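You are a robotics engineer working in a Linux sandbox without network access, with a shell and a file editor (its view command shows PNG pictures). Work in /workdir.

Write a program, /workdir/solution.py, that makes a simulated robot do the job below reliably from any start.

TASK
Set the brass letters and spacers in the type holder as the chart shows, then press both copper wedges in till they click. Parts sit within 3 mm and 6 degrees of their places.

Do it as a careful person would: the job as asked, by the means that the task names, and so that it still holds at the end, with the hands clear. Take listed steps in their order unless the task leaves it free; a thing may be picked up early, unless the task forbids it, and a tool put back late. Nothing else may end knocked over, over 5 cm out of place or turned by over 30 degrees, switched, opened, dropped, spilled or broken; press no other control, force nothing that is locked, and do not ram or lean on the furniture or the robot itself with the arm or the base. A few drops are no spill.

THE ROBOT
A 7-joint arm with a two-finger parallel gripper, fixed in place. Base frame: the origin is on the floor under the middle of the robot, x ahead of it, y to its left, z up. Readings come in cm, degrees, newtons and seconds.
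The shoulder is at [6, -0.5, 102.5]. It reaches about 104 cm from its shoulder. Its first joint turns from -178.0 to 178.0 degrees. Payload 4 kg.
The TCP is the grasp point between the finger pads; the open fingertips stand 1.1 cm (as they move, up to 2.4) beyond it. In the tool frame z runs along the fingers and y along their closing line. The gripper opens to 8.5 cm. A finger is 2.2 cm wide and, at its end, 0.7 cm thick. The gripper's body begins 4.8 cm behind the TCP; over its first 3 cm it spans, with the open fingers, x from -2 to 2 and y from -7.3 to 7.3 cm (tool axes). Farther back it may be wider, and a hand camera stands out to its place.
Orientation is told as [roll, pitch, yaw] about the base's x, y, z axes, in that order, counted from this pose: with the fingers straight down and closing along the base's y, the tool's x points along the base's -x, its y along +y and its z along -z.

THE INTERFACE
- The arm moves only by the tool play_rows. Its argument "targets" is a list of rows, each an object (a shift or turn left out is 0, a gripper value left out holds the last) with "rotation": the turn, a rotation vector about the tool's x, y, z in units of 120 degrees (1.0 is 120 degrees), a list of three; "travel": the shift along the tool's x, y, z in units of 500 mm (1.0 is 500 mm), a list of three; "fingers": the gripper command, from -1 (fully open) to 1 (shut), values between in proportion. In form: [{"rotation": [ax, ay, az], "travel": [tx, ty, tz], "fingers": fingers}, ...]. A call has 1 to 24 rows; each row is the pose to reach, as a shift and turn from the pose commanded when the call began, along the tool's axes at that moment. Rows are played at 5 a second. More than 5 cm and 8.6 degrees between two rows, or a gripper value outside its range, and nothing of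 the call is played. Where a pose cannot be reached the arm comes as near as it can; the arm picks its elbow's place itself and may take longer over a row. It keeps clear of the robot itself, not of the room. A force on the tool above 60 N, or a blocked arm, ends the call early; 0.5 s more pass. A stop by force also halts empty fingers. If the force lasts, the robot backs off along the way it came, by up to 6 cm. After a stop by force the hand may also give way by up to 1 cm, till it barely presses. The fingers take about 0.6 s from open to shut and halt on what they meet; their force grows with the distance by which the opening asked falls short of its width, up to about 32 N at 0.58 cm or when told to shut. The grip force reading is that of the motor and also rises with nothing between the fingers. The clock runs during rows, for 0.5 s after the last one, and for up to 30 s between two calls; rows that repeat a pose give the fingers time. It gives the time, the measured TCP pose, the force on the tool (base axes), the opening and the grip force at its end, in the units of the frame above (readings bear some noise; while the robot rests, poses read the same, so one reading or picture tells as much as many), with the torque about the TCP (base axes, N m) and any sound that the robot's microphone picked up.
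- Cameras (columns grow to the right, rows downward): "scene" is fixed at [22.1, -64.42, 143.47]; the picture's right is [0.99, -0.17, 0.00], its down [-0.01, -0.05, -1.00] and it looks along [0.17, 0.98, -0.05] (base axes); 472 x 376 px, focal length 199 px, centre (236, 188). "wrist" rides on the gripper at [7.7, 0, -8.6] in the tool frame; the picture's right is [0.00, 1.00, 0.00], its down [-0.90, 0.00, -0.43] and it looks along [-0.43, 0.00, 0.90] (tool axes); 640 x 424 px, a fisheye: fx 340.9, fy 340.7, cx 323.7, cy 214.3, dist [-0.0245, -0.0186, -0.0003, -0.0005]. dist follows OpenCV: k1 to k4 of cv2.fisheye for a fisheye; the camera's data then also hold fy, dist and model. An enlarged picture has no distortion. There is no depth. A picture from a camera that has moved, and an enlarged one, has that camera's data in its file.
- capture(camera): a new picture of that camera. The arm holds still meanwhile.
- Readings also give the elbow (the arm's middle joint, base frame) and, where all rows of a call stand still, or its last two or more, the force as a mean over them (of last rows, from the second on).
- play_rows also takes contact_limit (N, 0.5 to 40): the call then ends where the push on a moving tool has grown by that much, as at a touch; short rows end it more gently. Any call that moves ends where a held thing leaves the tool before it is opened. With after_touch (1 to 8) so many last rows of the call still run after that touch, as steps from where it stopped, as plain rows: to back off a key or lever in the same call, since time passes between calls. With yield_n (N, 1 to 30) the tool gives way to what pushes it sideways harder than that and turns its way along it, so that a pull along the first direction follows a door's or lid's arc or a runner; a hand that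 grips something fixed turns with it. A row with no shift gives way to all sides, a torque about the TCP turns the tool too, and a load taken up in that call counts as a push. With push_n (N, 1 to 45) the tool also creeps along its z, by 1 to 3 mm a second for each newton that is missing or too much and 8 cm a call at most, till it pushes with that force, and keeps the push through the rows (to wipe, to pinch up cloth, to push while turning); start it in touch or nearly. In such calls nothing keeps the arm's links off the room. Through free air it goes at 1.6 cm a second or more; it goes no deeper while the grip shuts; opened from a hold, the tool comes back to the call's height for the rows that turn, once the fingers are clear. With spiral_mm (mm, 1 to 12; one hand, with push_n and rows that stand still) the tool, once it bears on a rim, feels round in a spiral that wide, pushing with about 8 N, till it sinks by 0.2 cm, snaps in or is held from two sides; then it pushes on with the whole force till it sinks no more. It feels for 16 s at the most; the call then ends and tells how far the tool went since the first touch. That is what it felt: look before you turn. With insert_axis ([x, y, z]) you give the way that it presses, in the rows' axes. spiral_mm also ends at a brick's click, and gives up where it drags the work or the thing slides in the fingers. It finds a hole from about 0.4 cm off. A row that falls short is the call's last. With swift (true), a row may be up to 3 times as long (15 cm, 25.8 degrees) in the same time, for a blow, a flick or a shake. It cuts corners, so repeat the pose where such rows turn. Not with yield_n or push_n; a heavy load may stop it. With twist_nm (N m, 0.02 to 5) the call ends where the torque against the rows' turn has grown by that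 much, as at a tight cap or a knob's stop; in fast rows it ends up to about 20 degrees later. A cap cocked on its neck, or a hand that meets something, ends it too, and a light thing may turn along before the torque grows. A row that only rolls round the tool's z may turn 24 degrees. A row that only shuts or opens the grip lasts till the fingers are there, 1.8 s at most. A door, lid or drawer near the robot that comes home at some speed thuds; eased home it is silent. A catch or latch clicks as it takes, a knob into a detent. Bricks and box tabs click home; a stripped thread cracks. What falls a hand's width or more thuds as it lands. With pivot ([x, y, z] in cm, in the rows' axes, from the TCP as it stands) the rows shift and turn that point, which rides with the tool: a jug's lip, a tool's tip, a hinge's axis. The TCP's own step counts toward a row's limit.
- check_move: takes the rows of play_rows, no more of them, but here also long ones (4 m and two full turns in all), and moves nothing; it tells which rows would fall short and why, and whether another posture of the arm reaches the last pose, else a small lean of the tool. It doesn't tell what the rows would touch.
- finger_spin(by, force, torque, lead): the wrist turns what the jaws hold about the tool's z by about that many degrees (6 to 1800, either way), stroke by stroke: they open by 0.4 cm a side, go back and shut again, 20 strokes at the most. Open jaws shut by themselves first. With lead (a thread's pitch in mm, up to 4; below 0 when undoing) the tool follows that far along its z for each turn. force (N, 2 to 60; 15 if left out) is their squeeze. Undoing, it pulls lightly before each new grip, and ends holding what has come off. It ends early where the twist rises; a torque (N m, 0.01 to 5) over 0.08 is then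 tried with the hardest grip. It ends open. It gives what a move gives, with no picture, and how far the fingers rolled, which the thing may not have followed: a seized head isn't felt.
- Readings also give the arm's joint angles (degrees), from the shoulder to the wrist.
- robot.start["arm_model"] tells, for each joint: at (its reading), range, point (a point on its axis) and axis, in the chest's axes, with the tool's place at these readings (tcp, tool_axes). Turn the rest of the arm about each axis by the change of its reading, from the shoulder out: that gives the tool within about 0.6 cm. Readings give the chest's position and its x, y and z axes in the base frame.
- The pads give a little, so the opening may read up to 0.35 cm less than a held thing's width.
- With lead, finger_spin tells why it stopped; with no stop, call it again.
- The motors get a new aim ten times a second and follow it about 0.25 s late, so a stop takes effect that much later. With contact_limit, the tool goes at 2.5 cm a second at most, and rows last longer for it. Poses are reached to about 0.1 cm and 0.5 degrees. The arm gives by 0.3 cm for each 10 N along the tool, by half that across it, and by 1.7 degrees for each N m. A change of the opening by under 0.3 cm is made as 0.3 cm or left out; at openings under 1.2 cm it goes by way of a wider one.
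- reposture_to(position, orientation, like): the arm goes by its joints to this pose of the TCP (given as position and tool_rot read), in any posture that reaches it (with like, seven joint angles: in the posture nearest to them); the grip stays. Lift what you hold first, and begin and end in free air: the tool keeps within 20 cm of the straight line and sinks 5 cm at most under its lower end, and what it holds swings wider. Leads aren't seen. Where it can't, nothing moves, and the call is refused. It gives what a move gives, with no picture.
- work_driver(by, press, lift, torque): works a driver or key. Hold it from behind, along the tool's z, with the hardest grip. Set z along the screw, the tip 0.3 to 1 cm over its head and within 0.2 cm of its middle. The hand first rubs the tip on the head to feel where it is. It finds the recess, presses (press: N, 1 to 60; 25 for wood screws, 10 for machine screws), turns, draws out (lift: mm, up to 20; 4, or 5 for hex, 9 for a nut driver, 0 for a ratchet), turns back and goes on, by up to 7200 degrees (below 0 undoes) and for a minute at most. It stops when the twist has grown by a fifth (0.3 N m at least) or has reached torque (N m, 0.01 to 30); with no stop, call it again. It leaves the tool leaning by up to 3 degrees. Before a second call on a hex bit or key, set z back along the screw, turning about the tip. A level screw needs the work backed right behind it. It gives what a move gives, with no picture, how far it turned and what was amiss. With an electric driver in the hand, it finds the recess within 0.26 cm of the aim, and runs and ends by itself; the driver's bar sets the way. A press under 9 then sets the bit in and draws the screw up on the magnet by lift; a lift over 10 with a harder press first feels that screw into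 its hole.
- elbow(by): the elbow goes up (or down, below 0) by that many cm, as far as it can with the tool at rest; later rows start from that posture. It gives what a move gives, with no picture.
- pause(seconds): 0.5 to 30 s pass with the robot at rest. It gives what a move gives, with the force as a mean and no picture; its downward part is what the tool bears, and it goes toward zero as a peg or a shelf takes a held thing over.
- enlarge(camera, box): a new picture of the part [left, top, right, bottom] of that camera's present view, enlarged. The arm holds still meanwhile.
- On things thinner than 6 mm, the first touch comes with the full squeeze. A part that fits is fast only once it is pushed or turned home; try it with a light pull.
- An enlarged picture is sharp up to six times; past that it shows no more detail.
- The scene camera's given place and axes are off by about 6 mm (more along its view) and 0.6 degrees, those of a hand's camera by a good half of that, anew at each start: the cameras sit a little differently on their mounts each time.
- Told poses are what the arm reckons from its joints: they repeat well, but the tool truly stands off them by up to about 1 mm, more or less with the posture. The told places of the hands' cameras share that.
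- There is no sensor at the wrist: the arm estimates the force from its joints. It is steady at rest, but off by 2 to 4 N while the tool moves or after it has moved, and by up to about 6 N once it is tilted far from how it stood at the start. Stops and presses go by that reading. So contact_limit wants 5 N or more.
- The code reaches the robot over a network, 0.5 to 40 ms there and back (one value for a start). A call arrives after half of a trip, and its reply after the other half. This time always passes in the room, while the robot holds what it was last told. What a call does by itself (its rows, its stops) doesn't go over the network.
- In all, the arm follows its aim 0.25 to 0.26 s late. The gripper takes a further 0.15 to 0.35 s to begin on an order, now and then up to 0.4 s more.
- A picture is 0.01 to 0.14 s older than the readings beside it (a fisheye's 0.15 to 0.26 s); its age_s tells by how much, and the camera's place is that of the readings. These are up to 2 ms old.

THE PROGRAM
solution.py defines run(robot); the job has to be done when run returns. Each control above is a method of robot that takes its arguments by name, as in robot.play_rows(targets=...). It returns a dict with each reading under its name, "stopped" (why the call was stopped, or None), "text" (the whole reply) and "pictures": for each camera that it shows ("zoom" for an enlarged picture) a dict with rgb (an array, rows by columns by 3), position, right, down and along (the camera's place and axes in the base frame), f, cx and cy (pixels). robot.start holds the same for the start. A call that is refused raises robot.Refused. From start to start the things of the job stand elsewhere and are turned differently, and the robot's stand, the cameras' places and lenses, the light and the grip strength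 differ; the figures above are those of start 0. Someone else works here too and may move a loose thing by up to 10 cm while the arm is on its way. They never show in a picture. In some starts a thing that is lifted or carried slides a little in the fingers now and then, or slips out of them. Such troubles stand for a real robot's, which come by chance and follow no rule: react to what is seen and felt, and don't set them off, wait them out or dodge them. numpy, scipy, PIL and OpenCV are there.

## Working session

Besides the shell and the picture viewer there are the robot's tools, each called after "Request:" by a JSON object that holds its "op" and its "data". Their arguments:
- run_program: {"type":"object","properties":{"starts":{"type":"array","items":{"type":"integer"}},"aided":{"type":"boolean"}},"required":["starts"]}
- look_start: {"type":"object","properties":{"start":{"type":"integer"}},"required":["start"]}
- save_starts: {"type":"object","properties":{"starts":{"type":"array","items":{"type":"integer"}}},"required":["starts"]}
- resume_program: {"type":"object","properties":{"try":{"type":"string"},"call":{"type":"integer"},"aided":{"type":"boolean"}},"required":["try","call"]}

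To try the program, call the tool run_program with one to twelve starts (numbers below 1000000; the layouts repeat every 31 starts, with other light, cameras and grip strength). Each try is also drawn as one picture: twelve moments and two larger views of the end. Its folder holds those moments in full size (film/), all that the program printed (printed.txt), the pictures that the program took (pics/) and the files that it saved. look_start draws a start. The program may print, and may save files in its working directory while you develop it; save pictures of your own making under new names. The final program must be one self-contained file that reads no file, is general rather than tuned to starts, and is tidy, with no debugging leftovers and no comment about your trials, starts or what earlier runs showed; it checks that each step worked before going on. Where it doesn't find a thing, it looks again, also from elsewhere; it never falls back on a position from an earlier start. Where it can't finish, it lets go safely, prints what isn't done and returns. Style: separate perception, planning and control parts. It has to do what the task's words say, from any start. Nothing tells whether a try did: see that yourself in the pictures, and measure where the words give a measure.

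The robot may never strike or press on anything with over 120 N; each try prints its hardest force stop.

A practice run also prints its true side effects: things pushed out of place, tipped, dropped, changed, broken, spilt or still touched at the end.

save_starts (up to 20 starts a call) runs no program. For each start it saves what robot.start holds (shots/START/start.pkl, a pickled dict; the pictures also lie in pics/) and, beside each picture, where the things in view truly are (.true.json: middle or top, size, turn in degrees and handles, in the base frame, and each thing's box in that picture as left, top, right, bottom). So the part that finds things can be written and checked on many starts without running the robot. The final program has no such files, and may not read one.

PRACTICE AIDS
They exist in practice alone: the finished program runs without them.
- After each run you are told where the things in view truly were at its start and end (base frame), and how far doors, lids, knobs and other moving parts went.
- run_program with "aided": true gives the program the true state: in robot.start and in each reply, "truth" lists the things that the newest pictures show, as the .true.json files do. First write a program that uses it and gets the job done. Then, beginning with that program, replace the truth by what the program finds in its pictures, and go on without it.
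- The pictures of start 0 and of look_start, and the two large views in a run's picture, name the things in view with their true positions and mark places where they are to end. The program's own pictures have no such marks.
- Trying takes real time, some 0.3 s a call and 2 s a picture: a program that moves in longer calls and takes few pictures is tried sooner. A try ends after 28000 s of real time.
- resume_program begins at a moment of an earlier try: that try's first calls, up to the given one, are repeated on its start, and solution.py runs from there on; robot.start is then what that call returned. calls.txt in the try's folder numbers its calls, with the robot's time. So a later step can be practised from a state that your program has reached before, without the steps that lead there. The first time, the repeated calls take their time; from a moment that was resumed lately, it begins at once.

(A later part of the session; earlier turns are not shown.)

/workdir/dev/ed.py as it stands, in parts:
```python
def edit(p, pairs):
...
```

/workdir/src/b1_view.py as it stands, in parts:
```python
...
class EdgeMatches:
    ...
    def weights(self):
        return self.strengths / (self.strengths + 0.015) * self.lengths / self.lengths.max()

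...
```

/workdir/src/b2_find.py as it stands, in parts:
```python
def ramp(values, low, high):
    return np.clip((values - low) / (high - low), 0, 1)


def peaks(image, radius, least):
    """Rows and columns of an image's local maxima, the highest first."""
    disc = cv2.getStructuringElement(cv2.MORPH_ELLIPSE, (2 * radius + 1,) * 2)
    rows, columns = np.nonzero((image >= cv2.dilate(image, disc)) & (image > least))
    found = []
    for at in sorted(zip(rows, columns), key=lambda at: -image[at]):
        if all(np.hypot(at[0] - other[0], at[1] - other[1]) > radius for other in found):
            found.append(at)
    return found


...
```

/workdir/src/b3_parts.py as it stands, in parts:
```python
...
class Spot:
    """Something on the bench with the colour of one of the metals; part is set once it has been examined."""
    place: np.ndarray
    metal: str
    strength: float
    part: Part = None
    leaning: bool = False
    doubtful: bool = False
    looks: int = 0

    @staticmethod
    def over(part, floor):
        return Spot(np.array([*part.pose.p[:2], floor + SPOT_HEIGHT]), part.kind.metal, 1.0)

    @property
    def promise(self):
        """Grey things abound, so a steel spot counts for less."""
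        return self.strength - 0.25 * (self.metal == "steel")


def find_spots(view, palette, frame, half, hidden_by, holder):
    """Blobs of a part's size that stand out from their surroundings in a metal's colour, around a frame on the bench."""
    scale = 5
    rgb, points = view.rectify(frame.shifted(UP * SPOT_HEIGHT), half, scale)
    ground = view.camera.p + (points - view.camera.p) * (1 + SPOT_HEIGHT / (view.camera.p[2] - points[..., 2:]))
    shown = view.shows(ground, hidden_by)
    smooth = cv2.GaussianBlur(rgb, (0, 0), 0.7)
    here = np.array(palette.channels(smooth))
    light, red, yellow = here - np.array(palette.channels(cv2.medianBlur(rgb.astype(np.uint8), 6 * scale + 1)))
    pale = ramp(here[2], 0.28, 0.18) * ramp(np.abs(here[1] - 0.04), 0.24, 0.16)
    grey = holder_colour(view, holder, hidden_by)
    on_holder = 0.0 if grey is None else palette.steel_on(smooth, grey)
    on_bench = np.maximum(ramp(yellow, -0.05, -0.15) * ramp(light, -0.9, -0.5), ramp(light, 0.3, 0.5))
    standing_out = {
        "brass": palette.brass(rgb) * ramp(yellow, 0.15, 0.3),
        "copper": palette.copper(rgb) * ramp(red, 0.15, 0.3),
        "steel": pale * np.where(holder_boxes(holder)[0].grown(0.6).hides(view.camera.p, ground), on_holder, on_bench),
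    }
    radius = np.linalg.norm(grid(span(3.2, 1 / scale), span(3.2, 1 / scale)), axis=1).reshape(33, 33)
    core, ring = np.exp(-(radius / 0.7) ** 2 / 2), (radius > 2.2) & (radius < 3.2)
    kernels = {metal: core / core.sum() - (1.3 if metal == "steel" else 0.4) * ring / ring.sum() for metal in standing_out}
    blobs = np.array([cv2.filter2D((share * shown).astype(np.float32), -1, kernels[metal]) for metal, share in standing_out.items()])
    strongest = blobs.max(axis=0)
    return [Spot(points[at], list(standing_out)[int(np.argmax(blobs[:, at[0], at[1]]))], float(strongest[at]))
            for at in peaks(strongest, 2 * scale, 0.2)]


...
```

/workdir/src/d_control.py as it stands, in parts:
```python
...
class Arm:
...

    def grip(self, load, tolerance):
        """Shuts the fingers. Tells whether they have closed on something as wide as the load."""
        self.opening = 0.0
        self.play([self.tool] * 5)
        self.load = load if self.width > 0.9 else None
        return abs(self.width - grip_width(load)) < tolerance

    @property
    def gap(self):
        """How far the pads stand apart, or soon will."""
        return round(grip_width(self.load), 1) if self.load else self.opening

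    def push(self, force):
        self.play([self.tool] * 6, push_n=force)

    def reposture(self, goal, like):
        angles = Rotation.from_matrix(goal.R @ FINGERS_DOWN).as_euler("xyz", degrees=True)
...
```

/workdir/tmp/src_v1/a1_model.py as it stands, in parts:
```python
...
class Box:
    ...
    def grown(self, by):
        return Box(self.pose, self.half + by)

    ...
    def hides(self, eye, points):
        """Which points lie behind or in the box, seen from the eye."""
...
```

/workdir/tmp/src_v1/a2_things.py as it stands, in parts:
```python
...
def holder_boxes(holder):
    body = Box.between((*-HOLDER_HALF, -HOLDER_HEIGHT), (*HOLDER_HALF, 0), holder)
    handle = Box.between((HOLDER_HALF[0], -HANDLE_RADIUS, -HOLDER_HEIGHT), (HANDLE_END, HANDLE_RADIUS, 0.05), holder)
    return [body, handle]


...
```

```bash
cd /workdir && ls runs/019_start5; grep "exam steel" runs/019_start5/log.txt | awk '{q=$(NF-1); if (q>=0.72) print}' | sed 's/  */ /g' | cut -c1-130; grep "spots\|trays" runs/019_start5/log.txt | head -3; grep "heard\|stopped" runs/019_start5/log.txt | cut -c1-140; sed -n '/^\[2783/,/^\[2800/p' runs/019_start4/log.txt | cut -c1-200
```

```text
calls.txt
film
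film.png
log.txt
pics
pics.pkl
printed.txt
solution.py
[109 p26] exam steel 0.79 [-14.8 -8.8 1.4] ('spacer', [37.23, 58.35, 89.48]), (1.0), 74) 0.84 False
[126 p34] exam steel 0.75 [ 21. -13.4 1.4] ('spacer', [59.77, 30.16, 89.98]), (1.0), 79) 0.9 False
[152 p45] exam steel 0.65 [ 2.2 -23.4 1.4] ('spacer', [38.98, 36.32, 89.48]), (-1.0), 125) 0.86 False
[178 p56] exam steel 0.8 [30.4 -8.6 1.4] ('spacer', [69.22, 26.4 , 89.98]), (-1.0), 15) 0.93 False
[4032 p1210] exam steel 0.7 [-15.16 -12.43 1.4 ] ('spacer', [34.57, 56.24, 89.18]), (0.0), -141) 0.84 False
[4261 p1291] exam steel 1.0 [ 24.74 -17.44 1.4 ] ('spacer', [59.55, 24.64, 89.98]), (1.0), 115) 0.92 False
[4488 p1371] exam steel 1.0 [-16.43 -18.27 1.4 ] ('spacer', [29.54, 53.12, 89.48]), (1.0), 157) 0.88 False
[6350 p1908] exam steel 1.0 [ 4.01 -10.78 1.4 ] ('spacer', [49.2 , 43.73, 89.18]), (0.0), 45) 0.85 False
[6380 p1911] exam steel 1.0 [ 3.8 -10.77 1.4 ] ('spacer', [49.02, 43.81, 89.17]), (0.0), -15) 0.84 False
[6407 p1914] exam steel 1.0 [ 4. -10.67 1.4 ] ('spacer', [49.12, 43.8 , 89.17]), (0.0), -14) 0.86 False
[6435 p1917] exam steel 1.0 [ 4.04 -10.82 1.4 ] ('spacer', [49.16, 43.71, 89.18]), (-0.0), -15) 0.85 False
[6466 p1920] exam steel 1.0 [ 3.82 -10.83 1.4 ] ('spacer', [48.99, 43.77, 89.18]), (0.0), -15) 0.84 False
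[6495 p1923] exam steel 1.0 [ 3.99 -10.81 1.4 ] ('spacer', [49.1 , 43.79, 89.18]), (-0.0), -15) 0.84 False
[6524 p1926] exam steel 1.0 [ 3.93 -10.82 1.4 ] ('spacer', [49.01, 43.85, 89.18]), (-0.0), 45) 0.84 False
[6555 p1929] exam steel 1.0 [ 3.85 -10.81 1.4 ] ('spacer', [49.04, 43.74, 89.17]), (0.0), -15) 0.85 False
[6585 p1932] exam steel 1.0 [ 4.01 -10.81 1.4 ] ('spacer', [49.12, 43.75, 89.17]), (0.0), -15) 0.85 False
[6614 p1935] exam steel 1.0 [ 4. -10.83 1.4 ] ('spacer', [49.13, 43.75, 89.17]), (0.0), -15) 0.86 False
[6643 p1938] exam steel 1.0 [ 3.93 -10.79 1.4 ] ('spacer', [49.05, 43.84, 89.17]), (0.0), -15) 0.85 False
[6672 p1941] exam steel 1.0 [ 3.9 -10.79 1.4 ] ('spacer', [49.15, 43.79, 89.18]), (0.0), -15) 0.85 False
[6701 p1944] exam steel 1.0 [ 3.99 -10.81 1.4 ] ('spacer', [49.02, 43.7 , 89.18]), (0.0), -15) 0.85 False
[6729 p1947] exam steel 1.0 [ 3.98 -10.79 1.4 ] ('spacer', [49.13, 43.78, 89.18]), (0.0), -15) 0.86 False
[6760 p1950] exam steel 1.0 [ 3.99 -10.75 1.4 ] ('spacer', [49.12, 43.81, 89.17]), (0.0), -15) 0.85 False
[84 p17] trays [([ 23.17, -15.33,   0.  ]), 135), ([-29.33, -15.5 ,   0.  ]), 135)]
[84 p17] spots s0.72(31,-9) c0.77(19,-19) s0.69(22,-13) s0.60(38,-17) b0.72(7,-10) b0.69(18,-11) s0.26(42,-17) s0.21(41,-7) b0.46(-2,-9) b0.50(7,-25) s0.34(37,-13) b0.31(-9,-23) s0.63(2,-23) s0.67(-15,-9) b0.63(-24,-15) b0.64(-17,-1) b0.49(-22,-26) b0.55(-28,-4) s0.22(-11,-32) c0.58(-48,-16) s0.35(-39,-28) b0.28(-40,-16)
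[234 p62]    > 187.9 stopped in row 4: the held thing left the tool; the commanded pose is now the measured one
[1045 p197]    > 873.2 heard: thud, thud
[5393 p1679]    > 4928.5 stopped in row 4: the held thing left the tool; the commanded pose is now the measured one
[5572 p1738]    > 5087.4 stopped in row 11: the held thing left the tool; the commanded pose is now the measured one
[5872 p1813]    > 5331.1 stopped in row 8: the held thing left the tool; the commanded pose is now the measured one
[6132 p1873]    > 5563.1 stopped in row 10: the held thing left the tool; the commanded pose is now the measured one
[2783 p836] SETBACK injected
[2793 p839] exam brass 0.79 [ 15.79 -16.34   1.4 ] ('A', [39.59, 24.48, 89.87]), (0.0), 35) 0.94 False
[2793 p839]   head 0.02
[2796 p839]    > 2376.2 out of reach, approached as far as the arm can: row 11 (row 11: joint 1 at its end (1 is at the shoulder); short by 0.3 cm and 4.0 degrees)
[2796 p839] SETBACK again the arm was stopped on its way
[2796 p839] reposture [175.4 -48.6  92.6  94.7  51.2  93.1  15.4] [43.02 21.57  0.   93.07  8.01 69.75 56.53]
[2806 p841] exam1 steel 0.63 [ 10.59 -28.14   1.4 ] 0.62
[2824 p844] exam steel 0.63 [  9.99 -29.34   1.4 ] None 0.0 False
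[2846 p846]   tumbled spacer [23.18 18.92 89.35] [0.07 0.01 1.  ] 0.32
[2846 p846] exam steel 0.63 [  8.59 -30.94   1.4 ] ('spacer', [23.18, 18.93, 89.37]), (0.0), 84) 0.32 False
[2857 p847] gone steel [ 16.79 -28.54   1.4 ] 0.6
[2859 p848] gone steel [ 21.01 -27.94   1.4 ] 0.62
[2861 p849] gone steel [ 25.21 -27.94   1.4 ] 0.64
[2863 p850] gone steel [ 28.01 -28.74   1.4 ] 0.61
[2865 p851] gone steel [ 31.41 -28.74   1.4 ] 0.64
[2867 p852] gone steel [ 34.61 -28.94   1.4 ] 0.65
[2869 p853] gone steel [ 31.21 -28.14   1.4 ] 0.62
[2871 p854] gone steel [ 34.21 -28.74   1.4 ] 0.64
[2873 p855] gone steel [ 30.81 -28.14   1.4 ] 0.62
[2875 p856] gone steel [ 33.81 -28.74   1.4 ] 0.64
[2877 p857] gone steel [ 28.01 -27.94   1.4 ] 0.66
[2879 p858] gone steel [ 30.61 -28.94   1.4 ] 0.6
[2881 p859] gone steel [ 33.81 -29.14   1.4 ] 0.63
[2883 p860] gone steel [ 30.41 -28.14   1.4 ] 0.61
[2885 p861] gone steel [ 33.41 -28.74   1.4 ] 0.61
[2888 p862] gone steel [ 36.41 -28.94   1.4 ] 0.61
[2890 p863] gone steel [ 32.81 -28.14   1.4 ] 0.63
[2892 p864] gone steel [ 35.81 -28.74   1.4 ] 0.66
[2894 p865] gone steel [ 32.21 -28.14   1.4 ] 0.64
[2896 p866] gone steel [ 35.01 -28.74   1.4 ] 0.64
[2898 p867] gone steel [ 31.61 -28.14   1.4 ] 0.63
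[2900 p868] gone steel [ 34.61 -28.74   1.4 ] 0.65
[2902 p869] gone steel [ 31.21 -27.94   1.4 ] 0.63
[2904 p870] gone steel [ 34.01 -28.74   1.4 ] 0.63
[2906 p871] gone steel [ 28.21 -27.94   1.4 ] 0.66
[2908 p872] gone steel [ 27.01 -27.94   1.4 ] 0.66
[2910 p873] gone steel [ 24.81 -27.94   1.4 ] 0.64
[2912 p874] gone steel [ 27.41 -28.74   1.4 ] 0.62
[2914 p875] gone steel [ 30.61 -28.94   1.4 ] 0.63
[2917 p876] gone steel [ 34.01 -28.94   1.4 ] 0.63
[2918 p877] gone steel [ 30.61 -28.14   1.4 ] 0.63
[2920 p878] gone steel [ 33.41 -28.74   1.4 ] 0.62
[2922 p879] gone steel [ 27.41 -27.94   1.4 ] 0.66
[2925 p880] gone steel [ 30.01 -28.74   1.4 ] 0.62
[2927 p881] gone steel [ 33.21 -28.94   1.4 ] 0.64
[2929 p882] gone steel [ 30.01 -28.14   1.4 ] 0.62
[2931 p883] gone steel [ 32.81 -28.74   1.4 ] 0.63
[2933 p884] gone steel [ 35.81 -28.94   1.4 ] 0.62
[2935 p885] gone steel [ 32.41 -28.14   1.4 ] 0.63
[2935 p885] move A [39.59 24.48 89.87] open 3.6 [-55.  57.] ([41.31, 21.69, 90.07]), [-58., -33.]))
[2939 p886] track A 0.89 1.0
[2958 p886] INJECT A [3.07 0.83 0.  ]
[2960 p886] SETBACK injected
[2967 p888] holder 0.84 [-0.01  0.03  0.  ] 0.0
[2967 p888] seat sp 0.87 -0.02 +0.02 | D 0.86 +0.02 +0.06 | N 0.89 +0.00 +0.06 | A 0.26 -0.13 -0.02 | sp 0.63 +0.31 +0.55
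[2978 p890] exam1 brass 0.88 [ -3.62 -16.34   1.4 ] 0.89
[3018 p892]   tumbled A [26.27 39.   91.4 ] [0.   1.   0.01] 0.86
[3021 p892] exam brass 0.88 [ -2.82 -15.34   1.4 ] ('A', [26.3 , 38.99, 91.37]), (-0.0), -96) 0.86 False
[3021 p892]   head 0.34
[3041 p894] exam1 steel 0.53 [ -1.21 -27.8    1.4 ] 0.58
[3050 p896] gone steel [ -1.21 -27.8    1.4 ] 0.53
[3052 p897] gone steel [ 24.01 -27.94   1.4 ] 0.64
[3054 p898] gone steel [ 26.61 -27.94   1.4 ] 0.67
[3056 p899] gone steel [ 29.41 -27.94   1.4 ] 0.65
[3058 p900] gone steel [ 32.01 -28.74   1.4 ] 0.62
[3060 p901] gone steel [ 35.41 -28.74   1.4 ] 0.66
[3062 p902] gone steel [ 32.01 -28.14   1.4 ] 0.62
[3064 p903] gone steel [ 34.81 -28.74   1.4 ] 0.65
[3066 p904] gone steel [ 31.41 -27.94   1.4 ] 0.63
[3069 p905] gone steel [ 34.41 -28.74   1.4 ] 0.64
[3071 p906] gone steel [ 37.21 -28.74   1.4 ] 0.6
[3073 p907] gone steel [ 33.61 -28.14   1.4 ] 0.61
[3075 p908] gone steel [ 36.41 -28.74   1.4 ] 0.64
[3077 p909] gone steel [ 32.81 -28.14   1.4 ] 0.63
[3079 p910] gone steel [ 35.81 -28.74   1.4 ] 0.66
[3082 p911] gone steel [ 30.21 -27.94   1.4 ] 0.64
[3084 p912] gone steel [ 32.81 -28.94   1.4 ] 0.61
[3085 p913] gone steel [ 35.81 -29.14   1.4 ] 0.6
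[3087 p914] gone steel [ 32.41 -28.14   1.4 ] 0.61
[3089 p915] gone steel [ 35.41 -28.74   1.4 ] 0.65
[3091 p916] gone steel [ 31.81 -28.14   1.4 ] 0.62
[3093 p917] gone steel [ 34.81 -28.74   1.4 ] 0.66
[3095 p918] gone steel [ 31.41 -27.94   1.4 ] 0.62
[3097 p919] gone steel [ 34.21 -28.74   1.4 ] 0.63
[3099 p920] gone steel [ 28.61 -27.94   1.4 ] 0.65
[3101 p921] gone steel [ 31.41 -28.74   1.4 ] 0.6
[3103 p922] gone steel [ 34.61 -28.94   1.4 ] 0.64
[3105 p923] gone steel [ 31.21 -28.14   1.4 ] 0.62
[3107 p924] gone steel [ 34.21 -28.74   1.4 ] 0.65
[3110 p925] gone steel [ 30.81 -28.14   1.4 ] 0.63
[3112 p926] gone steel [ 33.61 -28.74   1.4 ] 0.62
[3114 p927] gone steel [ 36.61 -28.94   1.4 ] 0.62
[3116 p928] gone steel [ 33.01 -28.14   1.4 ] 0.63
[3118 p929] gone steel [ 36.01 -28.74   1.4 ] 0.65
[3120 p930] gone steel [ 32.41 -28.14   1.4 ] 0.64
[3122 p931] gone steel [ 35.41 -28.74   1.4 ] 0.66
[3124 p932] gone steel [ 32.01 -27.94   1.4 ] 0.63
[3126 p933] gone steel [ 34.81 -28.74   1.4 ] 0.64
[3128 p934] gone steel [ 31.41 -27.94   1.4 ] 0.62
[3130 p935] gone steel [ 34.41 -28.74   1.4 ] 0.63
[3132 p936] gone steel [ 31.01 -28.14   1.4 ] 0.63
[3132 p936] move A [26.3  38.99 91.37] open 2.7 [-186.   57.] ([24.34, 49.27, 89.57]), [-20., -33.]))
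[3137 p937] track A 0.88 1.0
[3159 p937] down 0.82
[3166 p938] holder 0.88 [0.02 0.   0.  ] 0.0
[3166 p938] seat sp 0.87 -0.01 +0.01 | D 0.86 +0.02 +0.06 | N 0.88 +0.00 +0.06 | A 0.33 +0.12 +0.13 | sp 0.64 +0.32 +0.58
[3170 p940] exam brass 1.0 [-12.72  -8.93   1.4 ] ('A', [24.3 , 49.24, 89.57]), (1.0), -110) 0.88 False
[3173 p941] gone steel [ 20.81 -28.14   1.4 ] 0.64
[3175 p942] gone steel [ 23.61 -28.54   1.4 ] 0.61
[3177 p943] gone steel [ 20.41 -28.14   1.4 ] 0.64
[3180 p944] gone steel [ 23.21 -28.54   1.4 ] 0.61
[3182 p945] gone steel [ 28.01 -27.94   1.4 ] 0.66
[3184 p946] gone steel [ 30.81 -28.74   1.4 ] 0.61
[3186 p947] gone steel [ 34.01 -28.94   1.4 ] 0.64
[3188 p948] gone steel [ 30.61 -28.14   1.4 ] 0.62
[3190 p949] gone steel [ 33.61 -28.74   1.4 ] 0.62
[3192 p950] gone steel [ 30.21 -27.94   1.4 ] 0.63
[3194 p951] gone steel [ 33.01 -28.74   1.4 ] 0.62
[3196 p952] gone steel [ 29.61 -27.94   1.4 ] 0.63
[3198 p953] gone steel [ 32.21 -28.74   1.4 ] 0.61
[3200 p954] gone steel [ 35.41 -28.94   1.4 ] 0.64
[3202 p955] gone steel [ 31.81 -28.14   1.4 ] 0.62
[3204 p956] gone steel [ 34.81 -28.74   1.4 ] 0.65
[3207 p957] gone steel [ 31.21 -28.14   1.4 ] 0.62
[3209 p958] gone steel [ 34.01 -28.74   1.4 ] 0.62
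[3210 p959] gone steel [ 30.61 -27.94   1.4 ] 0.64
[3212 p960] gone steel [ 33.21 -28.94   1.4 ] 0.61
[3214 p961] gone steel [ 29.81 -28.14   1.4 ] 0.61
[3216 p962] gone steel [ 32.81 -28.74   1.4 ] 0.62
[3218 p963] gone steel [ 35.81 -28.94   1.4 ] 0.61
[3220 p964] gone steel [ 32.21 -28.14   1.4 ] 0.62
[3222 p965] gone steel [ 35.21 -28.74   1.4 ] 0.66
[3224 p966] gone steel [ 31.61 -28.14   1.4 ] 0.63
[3226 p967] gone steel [ 34.61 -28.74   1.4 ] 0.64
[3228 p968] gone steel [ 31.21 -27.94   1.4 ] 0.63
[3230 p969] gone steel [ 33.81 -28.74   1.4 ] 0.62
[3232 p970] gone steel [ 36.61 -28.94   1.4 ] 0.6
[3234 p971] gone steel [ 33.21 -28.14   1.4 ] 0.62
[3236 p972] gone steel [ 36.01 -28.74   1.4 ] 0.64
[3239 p973] gone steel [ 32.41 -28.14   1.4 ] 0.62
[3241 p974] gone steel [ 35.41 -28.74   1.4 ] 0.66
[3243 p975] gone steel [ 31.81 -28.14   1.4 ] 0.63
[3245 p976] gone steel [ 34.81 -28.74   1.4 ] 0.65
[3247 p977] gone steel [ 31.41 -27.94   1.4 ] 0.62
[3249 p978] gone steel [ 34.21 -28.74   1.4 ] 0.63
[3251 p979] gone steel [ 28.41 -27.94   1.4 ] 0.66
[3251 p979] move A [24.3  49.24 89.57] open 3.4 [-110.   -0.] None
[3255 p980] track A 0.87 0.87
[3265 p981] holder 0.86 [ 0.   -0.01  0.  ] -0.1
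[3266 p982] held A steady 0.81 slid 0.83 [ 0.01 -0.    0.  ] 0.1
[3275 p982] in A 0 0 0 left 0.01
[3277 p982] slide 0.2
[3283 p983] holder 0.88 [0.01 0.   0.  ] 0.1
[3283 p983] seat sp 0.87 -0.02 +0.02 | D 0.86 +0.02 +0.06 | N 0.91 +0.00 +0.06 | A 0.92 +0.02 +0.06 | H 0.36 +0.01 -0.19 | sp 0.40 +0.42 -0.43
[3286 p984] gone steel [ 17.61 -28.14   1.4 ] 0.62
[3288 p985] gone steel [ 20.21 -28.34   1.4 ] 0.61
[3290 p986] gone steel [ 17.01 -28.54   1.4 ] 0.61
[3292 p987] gone steel [ 20.01 -28.34   1.4 ] 0.61
[3294 p988] gone steel [ 16.81 -28.54   1.4 ] 0.64
[3296 p989] gone steel [ 19.81 -28.34   1.4 ] 0.61
[3299 p990] gone steel [ 25.01 -27.94   1.4 ] 0.62
[3301 p991] gone steel [ 27.21 -27.94   1.4 ] 0.66
[3303 p992] gone steel [ 31.01 -28.94   1.4 ] 0.62
[3304 p993] gone steel [ 34.21 -29.14   1.4 ] 0.62
[3307 p994] gone steel [ 30.81 -28.14   1.4 ] 0.61
[3309 p995] gone steel [ 33.81 -28.74   1.4 ] 0.63
[3311 p996] gone steel [ 30.41 -27.94   1.4 ] 0.62
[3313 p997] gone steel [ 33.01 -28.94   1.4 ] 0.62
[3315 p998] gone steel [ 27.41 -27.94   1.4 ] 0.65
[3317 p999] gone steel [ 30.01 -28.74   1.4 ] 0.61
[3319 p1000] gone steel [ 33.41 -28.94   1.4 ] 0.63
[3321 p1001] gone steel [ 30.01 -28.14   1.4 ] 0.61
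[3323 p1002] gone steel [ 33.01 -28.74   1.4 ] 0.61
[3325 p1003] gone steel [ 36.01 -28.94   1.4 ] 0.62
[3327 p1004] gone steel [ 32.61 -28.14   1.4 ] 0.63
[3330 p1005] gone steel [ 35.61 -28.74   1.4 ] 0.66
[3332 p1006] gone steel [ 32.21 -28.14   1.4 ] 0.63
[3334 p1007] gone steel [ 35.01 -28.74   1.4 ] 0.66
[3336 p1008] gone steel [ 29.21 -27.94   1.4 ] 0.65
[3338 p1009] gone steel [ 32.01 -28.74   1.4 ] 0.61
[3340 p1010] gone steel [ 35.21 -28.94   1.4 ] 0.64
[3342 p1011] gone steel [ 31.81 -28.14   1.4 ] 0.63
[3345 p1012] gone steel [ 34.81 -28.74   1.4 ] 0.65
[3347 p1013] gone steel [ 31.41 -27.94   1.4 ] 0.62
[3349 p1014] gone steel [ 34.21 -28.74   1.4 ] 0.63
[3351 p1015] gone steel [ 30.81 -28.14   1.4 ] 0.63
[3353 p1016] gone steel [ 33.81 -28.74   1.4 ] 0.62
[3355 p1017] gone steel [ 30.41 -27.94   1.4 ] 0.63
[3357 p1018] gone steel [ 33.21 -28.74   1.4 ] 0.61
[3359 p1019] gone steel [ 27.41 -27.94   1.4 ] 0.66
[3361 p1020] gone steel [ 30.01 -28.74   1.4 ] 0.62
[3363 p1021] gone steel [ 33.21 -28.94   1.4 ] 0.64
[3365 p1022] gone steel [ 29.81 -28.14   1.4 ] 0.62
[3367 p1023] gone steel [ 32.81 -28.74   1.4 ] 0.63
[3367 p1023] move H [28.52 23.7  89.57] open 3.4 [-197.   -0.] None
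[3370 p1024] track H 0.87 0.85
[3380 p1025] holder 0.83 [-0.02 -0.03  0.  ] -0.0
[3382 p1026] held H steady 0.70 slid 0.77 [ 0.02 -0.    0.  ] 0.0
[3394 p1026] in H 0 0 0 left 0.05
[3396 p1026] slide 0.1
[3402 p1027] holder 0.88 [0.02 0.03 0.  ] -0.0
[3403 p1027] seat sp 0.86 -0.02 +0.02 | D 0.86 +0.02 +0.06 | N 0.91 +0.00 +0.06 | A 0.93 +0.02 +0.06 | H 0.89 +0.04 -0.00 | sp 0.69 +0.06 +0.37 | sp 0.58 +0.32 -0.43
[3406 p1028] gone steel [ 13.81 -28.34   1.4 ] 0.63
[3408 p1029] gone steel [ 24.01 -27.94   1.4 ] 0.63
[3410 p1030] gone steel [ 26.61 -27.94   1.4 ] 0.65
[3412 p1031] gone steel [ 29.41 -27.94   1.4 ] 0.65
[3414 p1032] gone steel [ 32.01 -28.74   1.4 ] 0.62
[3416 p1033] gone steel [ 35.21 -28.94   1.4 ] 0.64
[3418 p1034] gone steel [ 31.81 -28.14   1.4 ] 0.63
[3420 p1035] gone steel [ 34.81 -28.74   1.4 ] 0.66
[3422 p1036] gone steel [ 37.61 -28.74   1.4 ] 0.6
[3425 p1037] gone steel [ 31.41 -27.94   1.4 ] 0.63
[3427 p1038] gone steel [ 34.21 -28.74   1.4 ] 0.63
[3429 p1039] gone steel [ 28.41 -27.94   1.4 ] 0.65
[3431 p1040] gone steel [ 31.01 -28.94   1.4 ] 0.62
< truncated lines 254-945 >
...eel [-28.94 -29.07   1.4 ] 0.38
[5232 p1689] gone steel [-26.14 -28.47   1.4 ] 0.48
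[5234 p1690] gone steel [-29.74 -28.67   1.4 ] 0.38
[5236 p1691] gone steel [-26.54 -28.47   1.4 ] 0.47
[5238 p1692] gone steel [-22.34 -28.47   1.4 ] 0.46
[5240 p1693] gone steel [-26.34 -28.87   1.4 ] 0.48
[5242 p1694] gone steel [-23.54 -28.47   1.4 ] 0.47
[5244 p1695] gone steel [-27.54 -29.07   1.4 ] 0.4
[5246 p1696] gone steel [-24.74 -28.47   1.4 ] 0.48
[5248 p1697] gone steel [-28.54 -28.87   1.4 ] 0.41
[5250 p1698] gone steel [-25.54 -28.47   1.4 ] 0.45
[5252 p1699] gone steel [-29.14 -28.67   1.4 ] 0.37
[5254 p1700] gone steel [-25.94 -28.47   1.4 ] 0.45
[5256 p1701] gone steel [-29.54 -28.67   1.4 ] 0.38
[5259 p1702] gone steel [-26.34 -28.47   1.4 ] 0.48
[5261 p1703] gone steel [-29.94 -28.67   1.4 ] 0.38
[5263 p1704] gone steel [-26.74 -28.47   1.4 ] 0.46
[5265 p1705] gone steel [-23.34 -28.47   1.4 ] 0.42
[5267 p1706] gone steel [-27.34 -29.07   1.4 ] 0.44
[5269 p1707] gone steel [-24.74 -28.47   1.4 ] 0.47
[5271 p1708] gone steel [-28.54 -29.07   1.4 ] 0.39
[5273 p1709] gone steel [-25.54 -28.67   1.4 ] 0.47
[5275 p1710] gone steel [-22.74 -28.47   1.4 ] 0.45
[5277 p1711] gone steel [-26.74 -28.87   1.4 ] 0.46
[5279 p1712] gone steel [-23.74 -28.67   1.4 ] 0.47
[5281 p1713] gone steel [-27.54 -28.67   1.4 ] 0.39
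[5283 p1714] gone steel [-24.54 -28.47   1.4 ] 0.45
[5286 p1715] gone steel [-28.34 -29.07   1.4 ] 0.4
[5288 p1716] gone steel [-25.54 -28.47   1.4 ] 0.47
[5290 p1717] gone steel [-29.14 -28.67   1.4 ] 0.38
[5292 p1718] gone steel [-25.94 -28.47   1.4 ] 0.47
[5297 p1720] exam steel 0.38 [-31.94 -28.27   1.4 ] ('spacer', [-2.75, 49.11, 89.47]), (-1.0), 0) 0.52 False
[5301 p1721] gone steel [-31.94 -28.27   1.4 ] 0.38
[5304 p1722] gone steel [-26.74 -28.47   1.4 ] 0.46
[5304 p1722] reposture [ 58.8  41.8 -70.4  83.4  39.4  82.  -33. ] [96.34 24.52  0.   84.91 -0.   70.47  0.26]
[5311 p1723] gone steel [ 25.01 -27.94   1.4 ] 0.62
[5313 p1724] gone steel [ 27.41 -27.94   1.4 ] 0.66
[5315 p1725] gone steel [ 30.01 -28.74   1.4 ] 0.62
[5318 p1726] gone steel [ 26.81 -27.94   1.4 ] 0.64
[5320 p1727] gone steel [ 29.41 -28.74   1.4 ] 0.62
[5322 p1728] gone steel [ 32.61 -28.94   1.4 ] 0.64
[5324 p1729] gone steel [ 35.61 -28.74   1.4 ] 0.66
[5326 p1730] gone steel [ 29.41 -28.14   1.4 ] 0.64
[5329 p1731] gone steel [ 32.41 -28.74   1.4 ] 0.61
[5331 p1732] gone steel [ 35.61 -28.94   1.4 ] 0.64
[5333 p1733] gone steel [ 32.01 -28.14   1.4 ] 0.61
[5335 p1734] gone steel [ 35.01 -28.74   1.4 ] 0.65
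[5337 p1735] gone steel [ 29.21 -27.94   1.4 ] 0.64
[5339 p1736] gone steel [ 31.81 -28.94   1.4 ] 0.61
[5341 p1737] gone steel [ 35.01 -28.94   1.4 ] 0.6
[5343 p1738] gone steel [ 31.41 -28.14   1.4 ] 0.61
[5345 p1739] gone steel [ 34.41 -28.74   1.4 ] 0.64
[5347 p1740] gone steel [ 31.01 -28.14   1.4 ] 0.63
[5349 p1741] gone steel [ 33.81 -28.94   1.4 ] 0.63
[5351 p1742] gone steel [ 30.21 -28.14   1.4 ] 0.61
[5353 p1743] gone steel [ 33.21 -28.74   1.4 ] 0.63
[5356 p1744] gone steel [ 36.21 -28.94   1.4 ] 0.61
[5358 p1745] gone steel [ 32.61 -28.14   1.4 ] 0.63
[5360 p1746] gone steel [ 35.61 -28.74   1.4 ] 0.66
[5362 p1747] gone steel [ 32.01 -28.14   1.4 ] 0.62
[5368 p1748] gone steel [ 35.01 -28.74   1.4 ] 0.67
[5370 p1749] gone steel [ 29.21 -27.94   1.4 ] 0.65
[5372 p1750] gone steel [ 31.81 -28.74   1.4 ] 0.62
[5374 p1751] gone steel [ 35.01 -28.94   1.4 ] 0.62
[5376 p1752] gone steel [ 31.61 -28.14   1.4 ] 0.62
[5379 p1753] gone steel [ 34.61 -28.74   1.4 ] 0.65
[5381 p1754] gone steel [ 31.21 -27.94   1.4 ] 0.62
[5383 p1755] gone steel [ 34.01 -28.74   1.4 ] 0.63
[5385 p1756] gone steel [ 36.81 -28.94   1.4 ] 0.6
[5388 p1757] gone steel [ 33.21 -28.14   1.4 ] 0.61
[5390 p1758] gone steel [ 36.21 -28.74   1.4 ] 0.65
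[5392 p1759] gone steel [ 32.61 -28.14   1.4 ] 0.63
[5394 p1760] gone steel [ 35.61 -28.74   1.4 ] 0.66
[5396 p1761] gone steel [ 32.01 -28.14   1.4 ] 0.63
[5398 p1762] gone steel [ 35.01 -28.74   1.4 ] 0.64
[5400 p1762] move wedge [ 6.19 51.14 89.87] open 3.1 [-184.   -0.] ([ 6.31, 54.57, 89.87]), [-150.,   -0.]))
[5405 p1763] track wedge 0.93 0.98
[5420 p1763] down 0.76
[5428 p1765] exam copper 1.0 [-28.76 -18.54   1.4 ] ('wedge', [ 6.36, 54.55, 89.87]), (0.0), 30) 0.91 False
[5428 p1765]   head 0.36
[5432 p1766] gone steel [ 21.61 -27.94   1.4 ] 0.63
[5434 p1767] gone steel [ 24.21 -28.54   1.4 ] 0.61
[5436 p1768] gone steel [ 28.21 -27.94   1.4 ] 0.66
[5438 p1769] gone steel [ 31.61 -27.94   1.4 ] 0.64
[5440 p1770] gone steel [ 34.41 -28.74   1.4 ] 0.63
[5442 p1771] gone steel [ 31.01 -27.94   1.4 ] 0.63
[5445 p1772] gone steel [ 33.81 -28.74   1.4 ] 0.61
[5447 p1773] gone steel [ 36.81 -28.94   1.4 ] 0.6
[5449 p1774] gone steel [ 33.21 -28.14   1.4 ] 0.62
[5451 p1775] gone steel [ 36.21 -28.74   1.4 ] 0.64
[5453 p1776] gone steel [ 32.61 -28.14   1.4 ] 0.63
[5456 p1777] gone steel [ 35.61 -28.74   1.4 ] 0.66
[5458 p1778] gone steel [ 32.01 -28.14   1.4 ] 0.63
[5460 p1779] gone steel [ 35.01 -28.74   1.4 ] 0.65
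[5462 p1780] gone steel [ 29.41 -27.94   1.4 ] 0.65
[5464 p1781] gone steel [ 32.01 -28.74   1.4 ] 0.61
[5467 p1782] gone steel [ 35.21 -28.94   1.4 ] 0.64
[5469 p1783] gone steel [ 31.81 -28.14   1.4 ] 0.62
[5471 p1784] gone steel [ 34.81 -28.74   1.4 ] 0.64
[5474 p1785] gone steel [ 28.81 -27.94   1.4 ] 0.65
[5476 p1786] gone steel [ 31.61 -28.74   1.4 ] 0.61
[5478 p1787] gone steel [ 34.81 -28.94   1.4 ] 0.64
[5480 p1788] gone steel [ 31.41 -28.14   1.4 ] 0.62
[5482 p1789] gone steel [ 34.41 -28.74   1.4 ] 0.64
[5485 p1790] gone steel [ 31.01 -27.94   1.4 ] 0.62
[5487 p1791] gone steel [ 34.01 -28.74   1.4 ] 0.62
[5490 p1792] gone steel [ 37.01 -28.94   1.4 ] 0.6
[5492 p1793] gone steel [ 33.41 -28.14   1.4 ] 0.61
[5494 p1794] gone steel [ 36.21 -28.74   1.4 ] 0.66
[5497 p1795] gone steel [ 32.61 -28.14   1.4 ] 0.64
[5499 p1796] gone steel [ 35.61 -28.74   1.4 ] 0.66
[5501 p1797] gone steel [ 29.41 -27.94   1.4 ] 0.64
[5504 p1798] gone steel [ 28.01 -27.94   1.4 ] 0.66
[5506 p1799] gone steel [ 24.81 -27.94   1.4 ] 0.64
[5509 p1800] gone steel [ 27.61 -28.74   1.4 ] 0.6
[5511 p1801] gone steel [ 31.01 -28.74   1.4 ] 0.63
[5513 p1802] gone steel [ 34.21 -28.94   1.4 ] 0.63
[5516 p1803] gone steel [ 30.81 -28.14   1.4 ] 0.63
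[5518 p1804] gone steel [ 33.81 -28.74   1.4 ] 0.63
[5518 p1804] move wedge [ 6.36 54.55 89.87] open 3.2 [-240.  -33.] ([ 6.31, 54.57, 89.97]), [-180.,   57.]))
[5522 p1805] track wedge 0.95 0.76
[5546 p1805] down 0.69
[5557 p1807] exam copper 1.0 [-28.77 -18.63   1.4 ] ('wedge', [ 6.39, 54.6 , 89.97]), (1.0), 90) 0.93 False
[5557 p1807]   head 0.19
[5561 p1808] gone steel [ 18.41 -28.14   1.4 ] 0.63
[5563 p1809] gone steel [ 21.01 -27.94   1.4 ] 0.62
[5566 p1810] gone steel [ 24.41 -27.94   1.4 ] 0.63
[5568 p1811] gone steel [ 27.41 -27.94   1.4 ] 0.65
[5570 p1812] gone steel [ 30.41 -27.94   1.4 ] 0.64
[5572 p1813] gone steel [ 33.21 -28.74   1.4 ] 0.62
[5575 p1814] gone steel [ 36.81 -28.94   1.4 ] 0.6
[5577 p1815] gone steel [ 33.21 -28.14   1.4 ] 0.61
[5579 p1816] gone steel [ 36.01 -28.74   1.4 ] 0.65
[5581 p1817] gone steel [ 32.41 -28.14   1.4 ] 0.63
[5583 p1818] gone steel [ 35.41 -28.74   1.4 ] 0.66
[5586 p1819] gone steel [ 32.01 -27.94   1.4 ] 0.63
[5588 p1820] gone steel [ 34.81 -28.74   1.4 ] 0.65
[5590 p1821] gone steel [ 29.01 -27.94   1.4 ] 0.65
[5592 p1822] gone steel [ 27.21 -27.94   1.4 ] 0.64
[5595 p1823] gone steel [ 25.61 -27.94   1.4 ] 0.63
[5597 p1824] gone steel [ 29.81 -28.74   1.4 ] 0.63
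[5599 p1825] gone steel [ 33.21 -28.94   1.4 ] 0.65
[5601 p1826] gone steel [ 29.81 -28.14   1.4 ] 0.62
[5603 p1827] gone steel [ 32.61 -28.74   1.4 ] 0.62
[5605 p1828] gone steel [ 35.81 -28.94   1.4 ] 0.64
[5608 p1829] gone steel [ 32.21 -28.14   1.4 ] 0.63
[5610 p1830] gone steel [ 35.21 -28.74   1.4 ] 0.66
[5612 p1831] gone steel [ 38.01 -28.74   1.4 ] 0.6
[5614 p1832] gone steel [ 29.41 -27.94   1.4 ] 0.65
[5617 p1833] gone steel [ 32.01 -28.94   1.4 ] 0.61
[5619 p1834] gone steel [ 35.21 -29.14   1.4 ] 0.61
[5621 p1835] gone steel [ 31.81 -28.14   1.4 ] 0.61
[5623 p1836] gone steel [ 34.61 -28.74   1.4 ] 0.64
[5625 p1837] gone steel [ 31.21 -27.94   1.4 ] 0.63
[5627 p1838] gone steel [ 34.01 -28.74   1.4 ] 0.62
[5629 p1839] gone steel [ 30.61 -27.94   1.4 ] 0.63
[5631 p1840] gone steel [ 33.41 -28.74   1.4 ] 0.62
[5633 p1841] gone steel [ 30.01 -27.94   1.4 ] 0.64
[5635 p1842] gone steel [ 32.61 -28.94   1.4 ] 0.62
[5637 p1843] gone steel [ 35.61 -28.94   1.4 ] 0.6
[5640 p1844] gone steel [ 32.21 -28.14   1.4 ] 0.62
[5642 p1845] gone steel [ 35.21 -28.74   1.4 ] 0.66
[5644 p1846] gone steel [ 31.61 -28.14   1.4 ] 0.62
[5644 p1846] move wedge [ 6.39 54.6  89.97] open 3.4 [-90.  -0.] None
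[5648 p1847] track wedge 0.93 1.0
[5665 p1848] holder 0.89 [-0.03  0.01  0.  ] -0.0
[5667 p1849] held wedge steady 0.76 slid 0.93 [-0.11 -0.    0.26] 1.7
[5678 p1849] in wedge 0 0 0 left 0.07
[5684 p1850] holder 0.84 [ 0.03 -0.    0.  ] 0.0
[5685 p1850] seat sp 0.88 -0.02 +0.02 | D 0.87 +0.04 +0.06 | N 0.92 +0.01 +0.06 | A 0.93 +0.02 +0.06 | H 0.90 +0.04 -0.00 | sp 0.93 +0.05 +0.02 | we 0.64 +0.19 -0.05 | sp 0.85 -0.02 -0.03 | E 0.82 +0.
[5689 p1851] holder 0.89 [-0.04  0.02  0.  ] 0.0
[5697 p1851] press 14 0 0.12
[5701 p1851]    > 4823.0 heard: snap
[5701 p1851] press 22 1 0.0
[5707 p1852] holder 0.85 [0.05 0.01 0.  ] -0.0
[5707 p1852] seat sp 0.89 -0.02 +0.01 | D 0.87 +0.04 +0.06 | N 0.92 +0.01 +0.06 | A 0.93 +0.02 +0.06 | H 0.89 +0.04 +0.00 | sp 0.93 +0.05 +0.02 | we 0.70 +0.12 -0.01 | sp 0.86 -0.02 -0.03 | E 0.82 +0.
[5707 p1852] reposture [ 31.4  30.8 -53.   87.3  25.3  74.8 -26.2] [64.65 21.62  0.   88.54  0.31 70.06 -3.65]
[5713 p1853] gone steel [ 15.01 -28.34   1.4 ] 0.66
[5715 p1854] gone steel [ 17.81 -28.14   1.4 ] 0.61
[5717 p1855] gone steel [ 21.01 -27.94   1.4 ] 0.62
[5719 p1856] gone steel [ 23.61 -28.54   1.4 ] 0.61
[5721 p1857] gone steel [ 26.41 -27.94   1.4 ] 0.66
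[5723 p1858] gone steel [ 28.81 -27.94   1.4 ] 0.66
[5725 p1859] gone steel [ 31.41 -28.74   1.4 ] 0.61
[5727 p1860] gone steel [ 34.61 -28.94   1.4 ] 0.64
[5729 p1861] gone steel [ 31.21 -28.14   1.4 ] 0.61
[5731 p1862] gone steel [ 34.21 -28.74   1.4 ] 0.64
[5733 p1863] gone steel [ 30.81 -27.94   1.4 ] 0.63
[5736 p1864] gone steel [ 33.61 -28.74   1.4 ] 0.62
[5738 p1865] gone steel [ 36.61 -28.94   1.4 ] 0.61
[5740 p1866] gone steel [ 33.01 -28.14   1.4 ] 0.63
[5742 p1867] gone steel [ 36.01 -28.74   1.4 ] 0.67
[5744 p1868] gone steel [ 32.41 -28.14   1.4 ] 0.64
[5746 p1869] gone steel [ 35.41 -28.74   1.4 ] 0.66
[5748 p1870] gone steel [ 31.81 -28.14   1.4 ] 0.63
[5750 p1871] gone steel [ 34.81 -28.74   1.4 ] 0.64
[5752 p1872] gone steel [ 31.41 -28.14   1.4 ] 0.62
[5754 p1873] gone steel [ 34.41 -28.74   1.4 ] 0.64
[5756 p1874] gone steel [ 31.01 -27.94   1.4 ] 0.63
[5758 p1875] gone steel [ 33.81 -28.74   1.4 ] 0.62
[5760 p1876] gone steel [ 36.81 -28.94   1.4 ] 0.61
[5762 p1877] gone steel [ 33.21 -28.14   1.4 ] 0.62
[5764 p1878] gone steel [ 36.21 -28.74   1.4 ] 0.64
[5766 p1879] gone steel [ 32.61 -28.14   1.4 ] 0.63
[5768 p1880] gone steel [ 35.61 -28.74   1.4 ] 0.67
[5770 p1881] gone steel [ 32.21 -28.14   1.4 ] 0.63
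[5772 p1882] gone steel [ 35.21 -28.74   1.4 ] 0.64
[5774 p1883] gone steel [ 31.81 -27.94   1.4 ] 0.63
[5776 p1884] gone steel [ 34.61 -28.74   1.4 ] 0.65
[5778 p1885] gone steel [ 37.41 -28.74   1.4 ] 0.6
[5780 p1886] gone steel [ 31.21 -27.94   1.4 ] 0.62
[5782 p1887] gone steel [ 34.01 -28.74   1.4 ] 0.63
[5784 p1888] gone steel [ 28.21 -27.94   1.4 ] 0.66
[5786 p1889] gone steel [ 30.81 -28.74   1.4 ] 0.61
[5789 p1890] gone steel [ 34.01 -28.94   1.4 ] 0.64
[5791 p1891] gone steel [ 30.61 -28.14   1.4 ] 0.61
[5793 p1892] gone steel [ 33.61 -28.74   1.4 ] 0.63
[5793 p1892] move wedge [46.14 17.33 89.77] open 3.4 [-214.  -33.] ([47.67, 17.45, 89.97]), [-67.,  57.]))
[5796 p1893] track wedge 0.95 0.82
[5819 p1893] down 0.72
[5828 p1895] exam copper 1.0 [ 26.28 -15.85   1.4 ] ('wedge', [47.66, 17.5 , 89.97]), (1.0), 113) 0.92 False
[5828 p1895]   head 0.42
[5831 p1896] gone steel [ 27.21 -27.94   1.4 ] 0.66
[5833 p1897] gone steel [ 30.21 -27.94   1.4 ] 0.64
[5835 p1898] gone steel [ 32.81 -28.94   1.4 ] 0.62
[5837 p1899] gone steel [ 35.81 -28.94   1.4 ] 0.6
[5839 p1900] gone steel [ 32.41 -28.14   1.4 ] 0.63
[5841 p1901] gone steel [ 35.41 -28.74   1.4 ] 0.65
[5843 p1902] gone steel [ 31.81 -28.14   1.4 ] 0.63
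[5845 p1903] gone steel [ 34.81 -28.74   1.4 ] 0.65
[5847 p1904] gone steel [ 31.41 -27.94   1.4 ] 0.62
[5850 p1905] gone steel [ 34.21 -28.74   1.4 ] 0.63
[5852 p1906] gone steel [ 30.81 -28.14   1.4 ] 0.62
[5854 p1907] gone steel [ 33.81 -28.74   1.4 ] 0.63
[5856 p1908] gone steel [ 30.41 -27.94   1.4 ] 0.63
[5858 p1909] gone steel [ 33.01 -28.74   1.4 ] 0.62
[5860 p1910] gone steel [ 36.01 -28.94   1.4 ] 0.62
[5863 p1911] gone steel [ 32.41 -28.14   1.4 ] 0.62
[5865 p1912] gone steel [ 35.41 -28.74   1.4 ] 0.65
[5867 p1913] gone steel [ 31.81 -28.14   1.4 ] 0.63
[5869 p1914] gone steel [ 34.81 -28.74   1.4 ] 0.65
[5871 p1915] gone steel [ 31.41 -27.94   1.4 ] 0.62
[5873 p1916] gone steel [ 34.21 -28.74   1.4 ] 0.63
[5876 p1917] gone steel [ 30.81 -27.94   1.4 ] 0.63
[5878 p1918] gone steel [ 33.61 -28.74   1.4 ] 0.61
[5880 p1919] gone steel [ 36.61 -28.94   1.4 ] 0.61
[5883 p1920] gone steel [ 33.01 -28.14   1.4 ] 0.62
[5885 p1921] gone steel [ 35.81 -28.74   1.4 ] 0.65
[5887 p1922] gone steel [ 32.41 -28.14   1.4 ] 0.63
[5889 p1923] gone steel [ 35.41 -28.74   1.4 ] 0.65
[5891 p1924] gone steel [ 32.01 -27.94   1.4 ] 0.63
[5893 p1925] gone steel [ 34.81 -28.74   1.4 ] 0.64
[5895 p1926] gone steel [ 31.41 -27.94   1.4 ] 0.64
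[5897 p1927] gone steel [ 34.21 -28.74   1.4 ] 0.63
[5899 p1928] gone steel [ 28.61 -27.94   1.4 ] 0.66
[5902 p1929] gone steel [ 27.41 -27.94   1.4 ] 0.66
[5904 p1930] gone steel [ 30.01 -28.74   1.4 ] 0.62
[5906 p1931] gone steel [ 33.41 -28.94   1.4 ] 0.63
[5908 p1932] gone steel [ 36.41 -28.94   1.4 ] 0.6
[5910 p1933] gone steel [ 33.01 -28.14   1.4 ] 0.62
[5912 p1934] gone steel [ 35.81 -28.74   1.4 ] 0.66
[5912 p1934] move wedge [47.66 17.5  89.97] open 3.4 [-247.   -0.] None
[5915 p1935] track wedge 0.92 1.0
[5925 p1936] holder 0.9 [-0.04  0.    0.  ] -0.0
[5926 p1937] held wedge steady 0.67 slid 0.88 [-0.12  0.    0.31] 1.2
[5937 p1937] in wedge 0 0 0 left 0.07
[5944 p1938] holder 0.85 [ 0.03 -0.03  0.  ] 0.1
[5944 p1938] seat sp 0.87 -0.02 +0.02 | D 0.88 +0.04 +0.06 | N 0.92 +0.01 +0.06 | A 0.93 +0.02 +0.06 | H 0.89 +0.04 -0.00 | sp 0.94 +0.05 +0.02 | we 0.70 +0.05 -0.01 | sp 0.87 -0.02 -0.03 | E 0.82 +0.
[5949 p1939] holder 0.91 [-0.04  0.01  0.  ] -0.0
[5958 p1939] press 14 1 0.14
[5962 p1939]    > 5044.1 heard: snap
[5962 p1939] press 22 2 0.02
[5968 p1940] holder 0.84 [ 0.04 -0.01  0.  ] 0.1
[5968 p1940] seat sp 0.87 -0.01 +0.02 | D 0.87 +0.04 +0.06 | N 0.92 +0.01 +0.06 | A 0.93 +0.02 +0.06 | H 0.90 +0.04 -0.00 | sp 0.93 +0.05 +0.02 | we 0.66 +0.12 -0.01 | sp 0.87 -0.01 -0.03 | E 0.83 +0.
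```

```bash
cd /workdir && rm -rf runs/019_start{3,4,5,7}/pics.pkl runs/019_start{3,4,5,7}/pics && rm -rf tmp/src_v2 && cp -r src tmp/src_v2 && cat > tmp/e1.py <<'E'
exec(open('dev/ed.py').read())
edit('src/b2_find.py',[
('''    doubtful: bool = False
    looks: int = 0
''','''    doubtful: bool = False
    pending: bool = True
    looks: int = 0
    drags: int = 0
'''),
('''    @property
    def promise(self):''','''    def forget(self):
        self.part, self.pending = None, True

    @property
    def promise(self):'''),
('''    standing_out = {
        "brass": palette.brass(rgb) * ramp(yellow, 0.15, 0.3),
        "copper": palette.copper(rgb) * ramp(red, 0.15, 0.3),
        "steel": pale * np.where(holder_boxes(holder)[0].grown(0.6).hides(view.camera.p, ground), on_holder, on_bench),
    }
''','''    over_holder = holder_boxes(holder)[0].grown(0.6).hides(view.camera.p, ground)
    brass, copper = palette.brass(rgb) * ramp(yellow, 0.15, 0.3), palette.copper(rgb) * ramp(red, 0.15, 0.3)
    wanted_and_unwanted = {
        "brass": (brass, 0.4 * brass),
        "copper": (copper, 0.4 * copper),
        "steel": (pale * np.where(over_holder, on_holder, on_bench), 1.5 * pale * np.where(over_holder, on_holder, 1.0)),
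    }
'''),
(('    kernels = {metal: core','    strongest = blobs'),
'''    blobs = np.array([weighted_mean(wanted * shown, core) - weighted_mean(unwanted * shown, ring)
                      for wanted, unwanted in wanted_and_unwanted.values()])
'''),
('list(standing_out)[int','list(wanted_and_unwanted)[int'),
('''def peaks(image''','''def weighted_mean(image, weights):
    return cv2.filter2D(image.astype(np.float32), -1, (weights / weights.sum()).astype(np.float32))


def peaks(image'''),
])
E
cat dev/ed.py; python3 tmp/e1.py; sed -n '/^def find_spots/,$p' src/b2_find.py
```

```text
def edit(p, pairs):
    s=open(p).read()
    for a,b in pairs:
        if isinstance(a,tuple):
            assert s.count(a[0])==1,(p,a,s.count(a[0]))
            i=s.index(a[0]); j=s.index(a[1],i) if a[1] else len(s)
            s=s[:i]+b+s[j:]
        else:
            assert s.count(a)==1,(p,a,s.count(a))
            s=s.replace(a,b)
    open(p,'w').write(s)Traceback (most recent call last):
  File "/workdir/tmp/e1.py", line 2, in <module>
    edit('src/b2_find.py',[
    ~~~~^^^^^^^^^^^^^^^^^^^
    ('''    doubtful: bool = False
    ^^^^^^^^^^^^^^^^^^^^^^^^^^^^^^
    ...<34 lines>...
    def peaks(image'''),
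    ^^^^^^^^^^^^^^^^^^^^
    ])
    ^^
  File "<string>", line 9, in edit
AssertionError: ('src/b2_find.py', '    doubtful: bool = False\n    looks: int = 0\n', 0)
```

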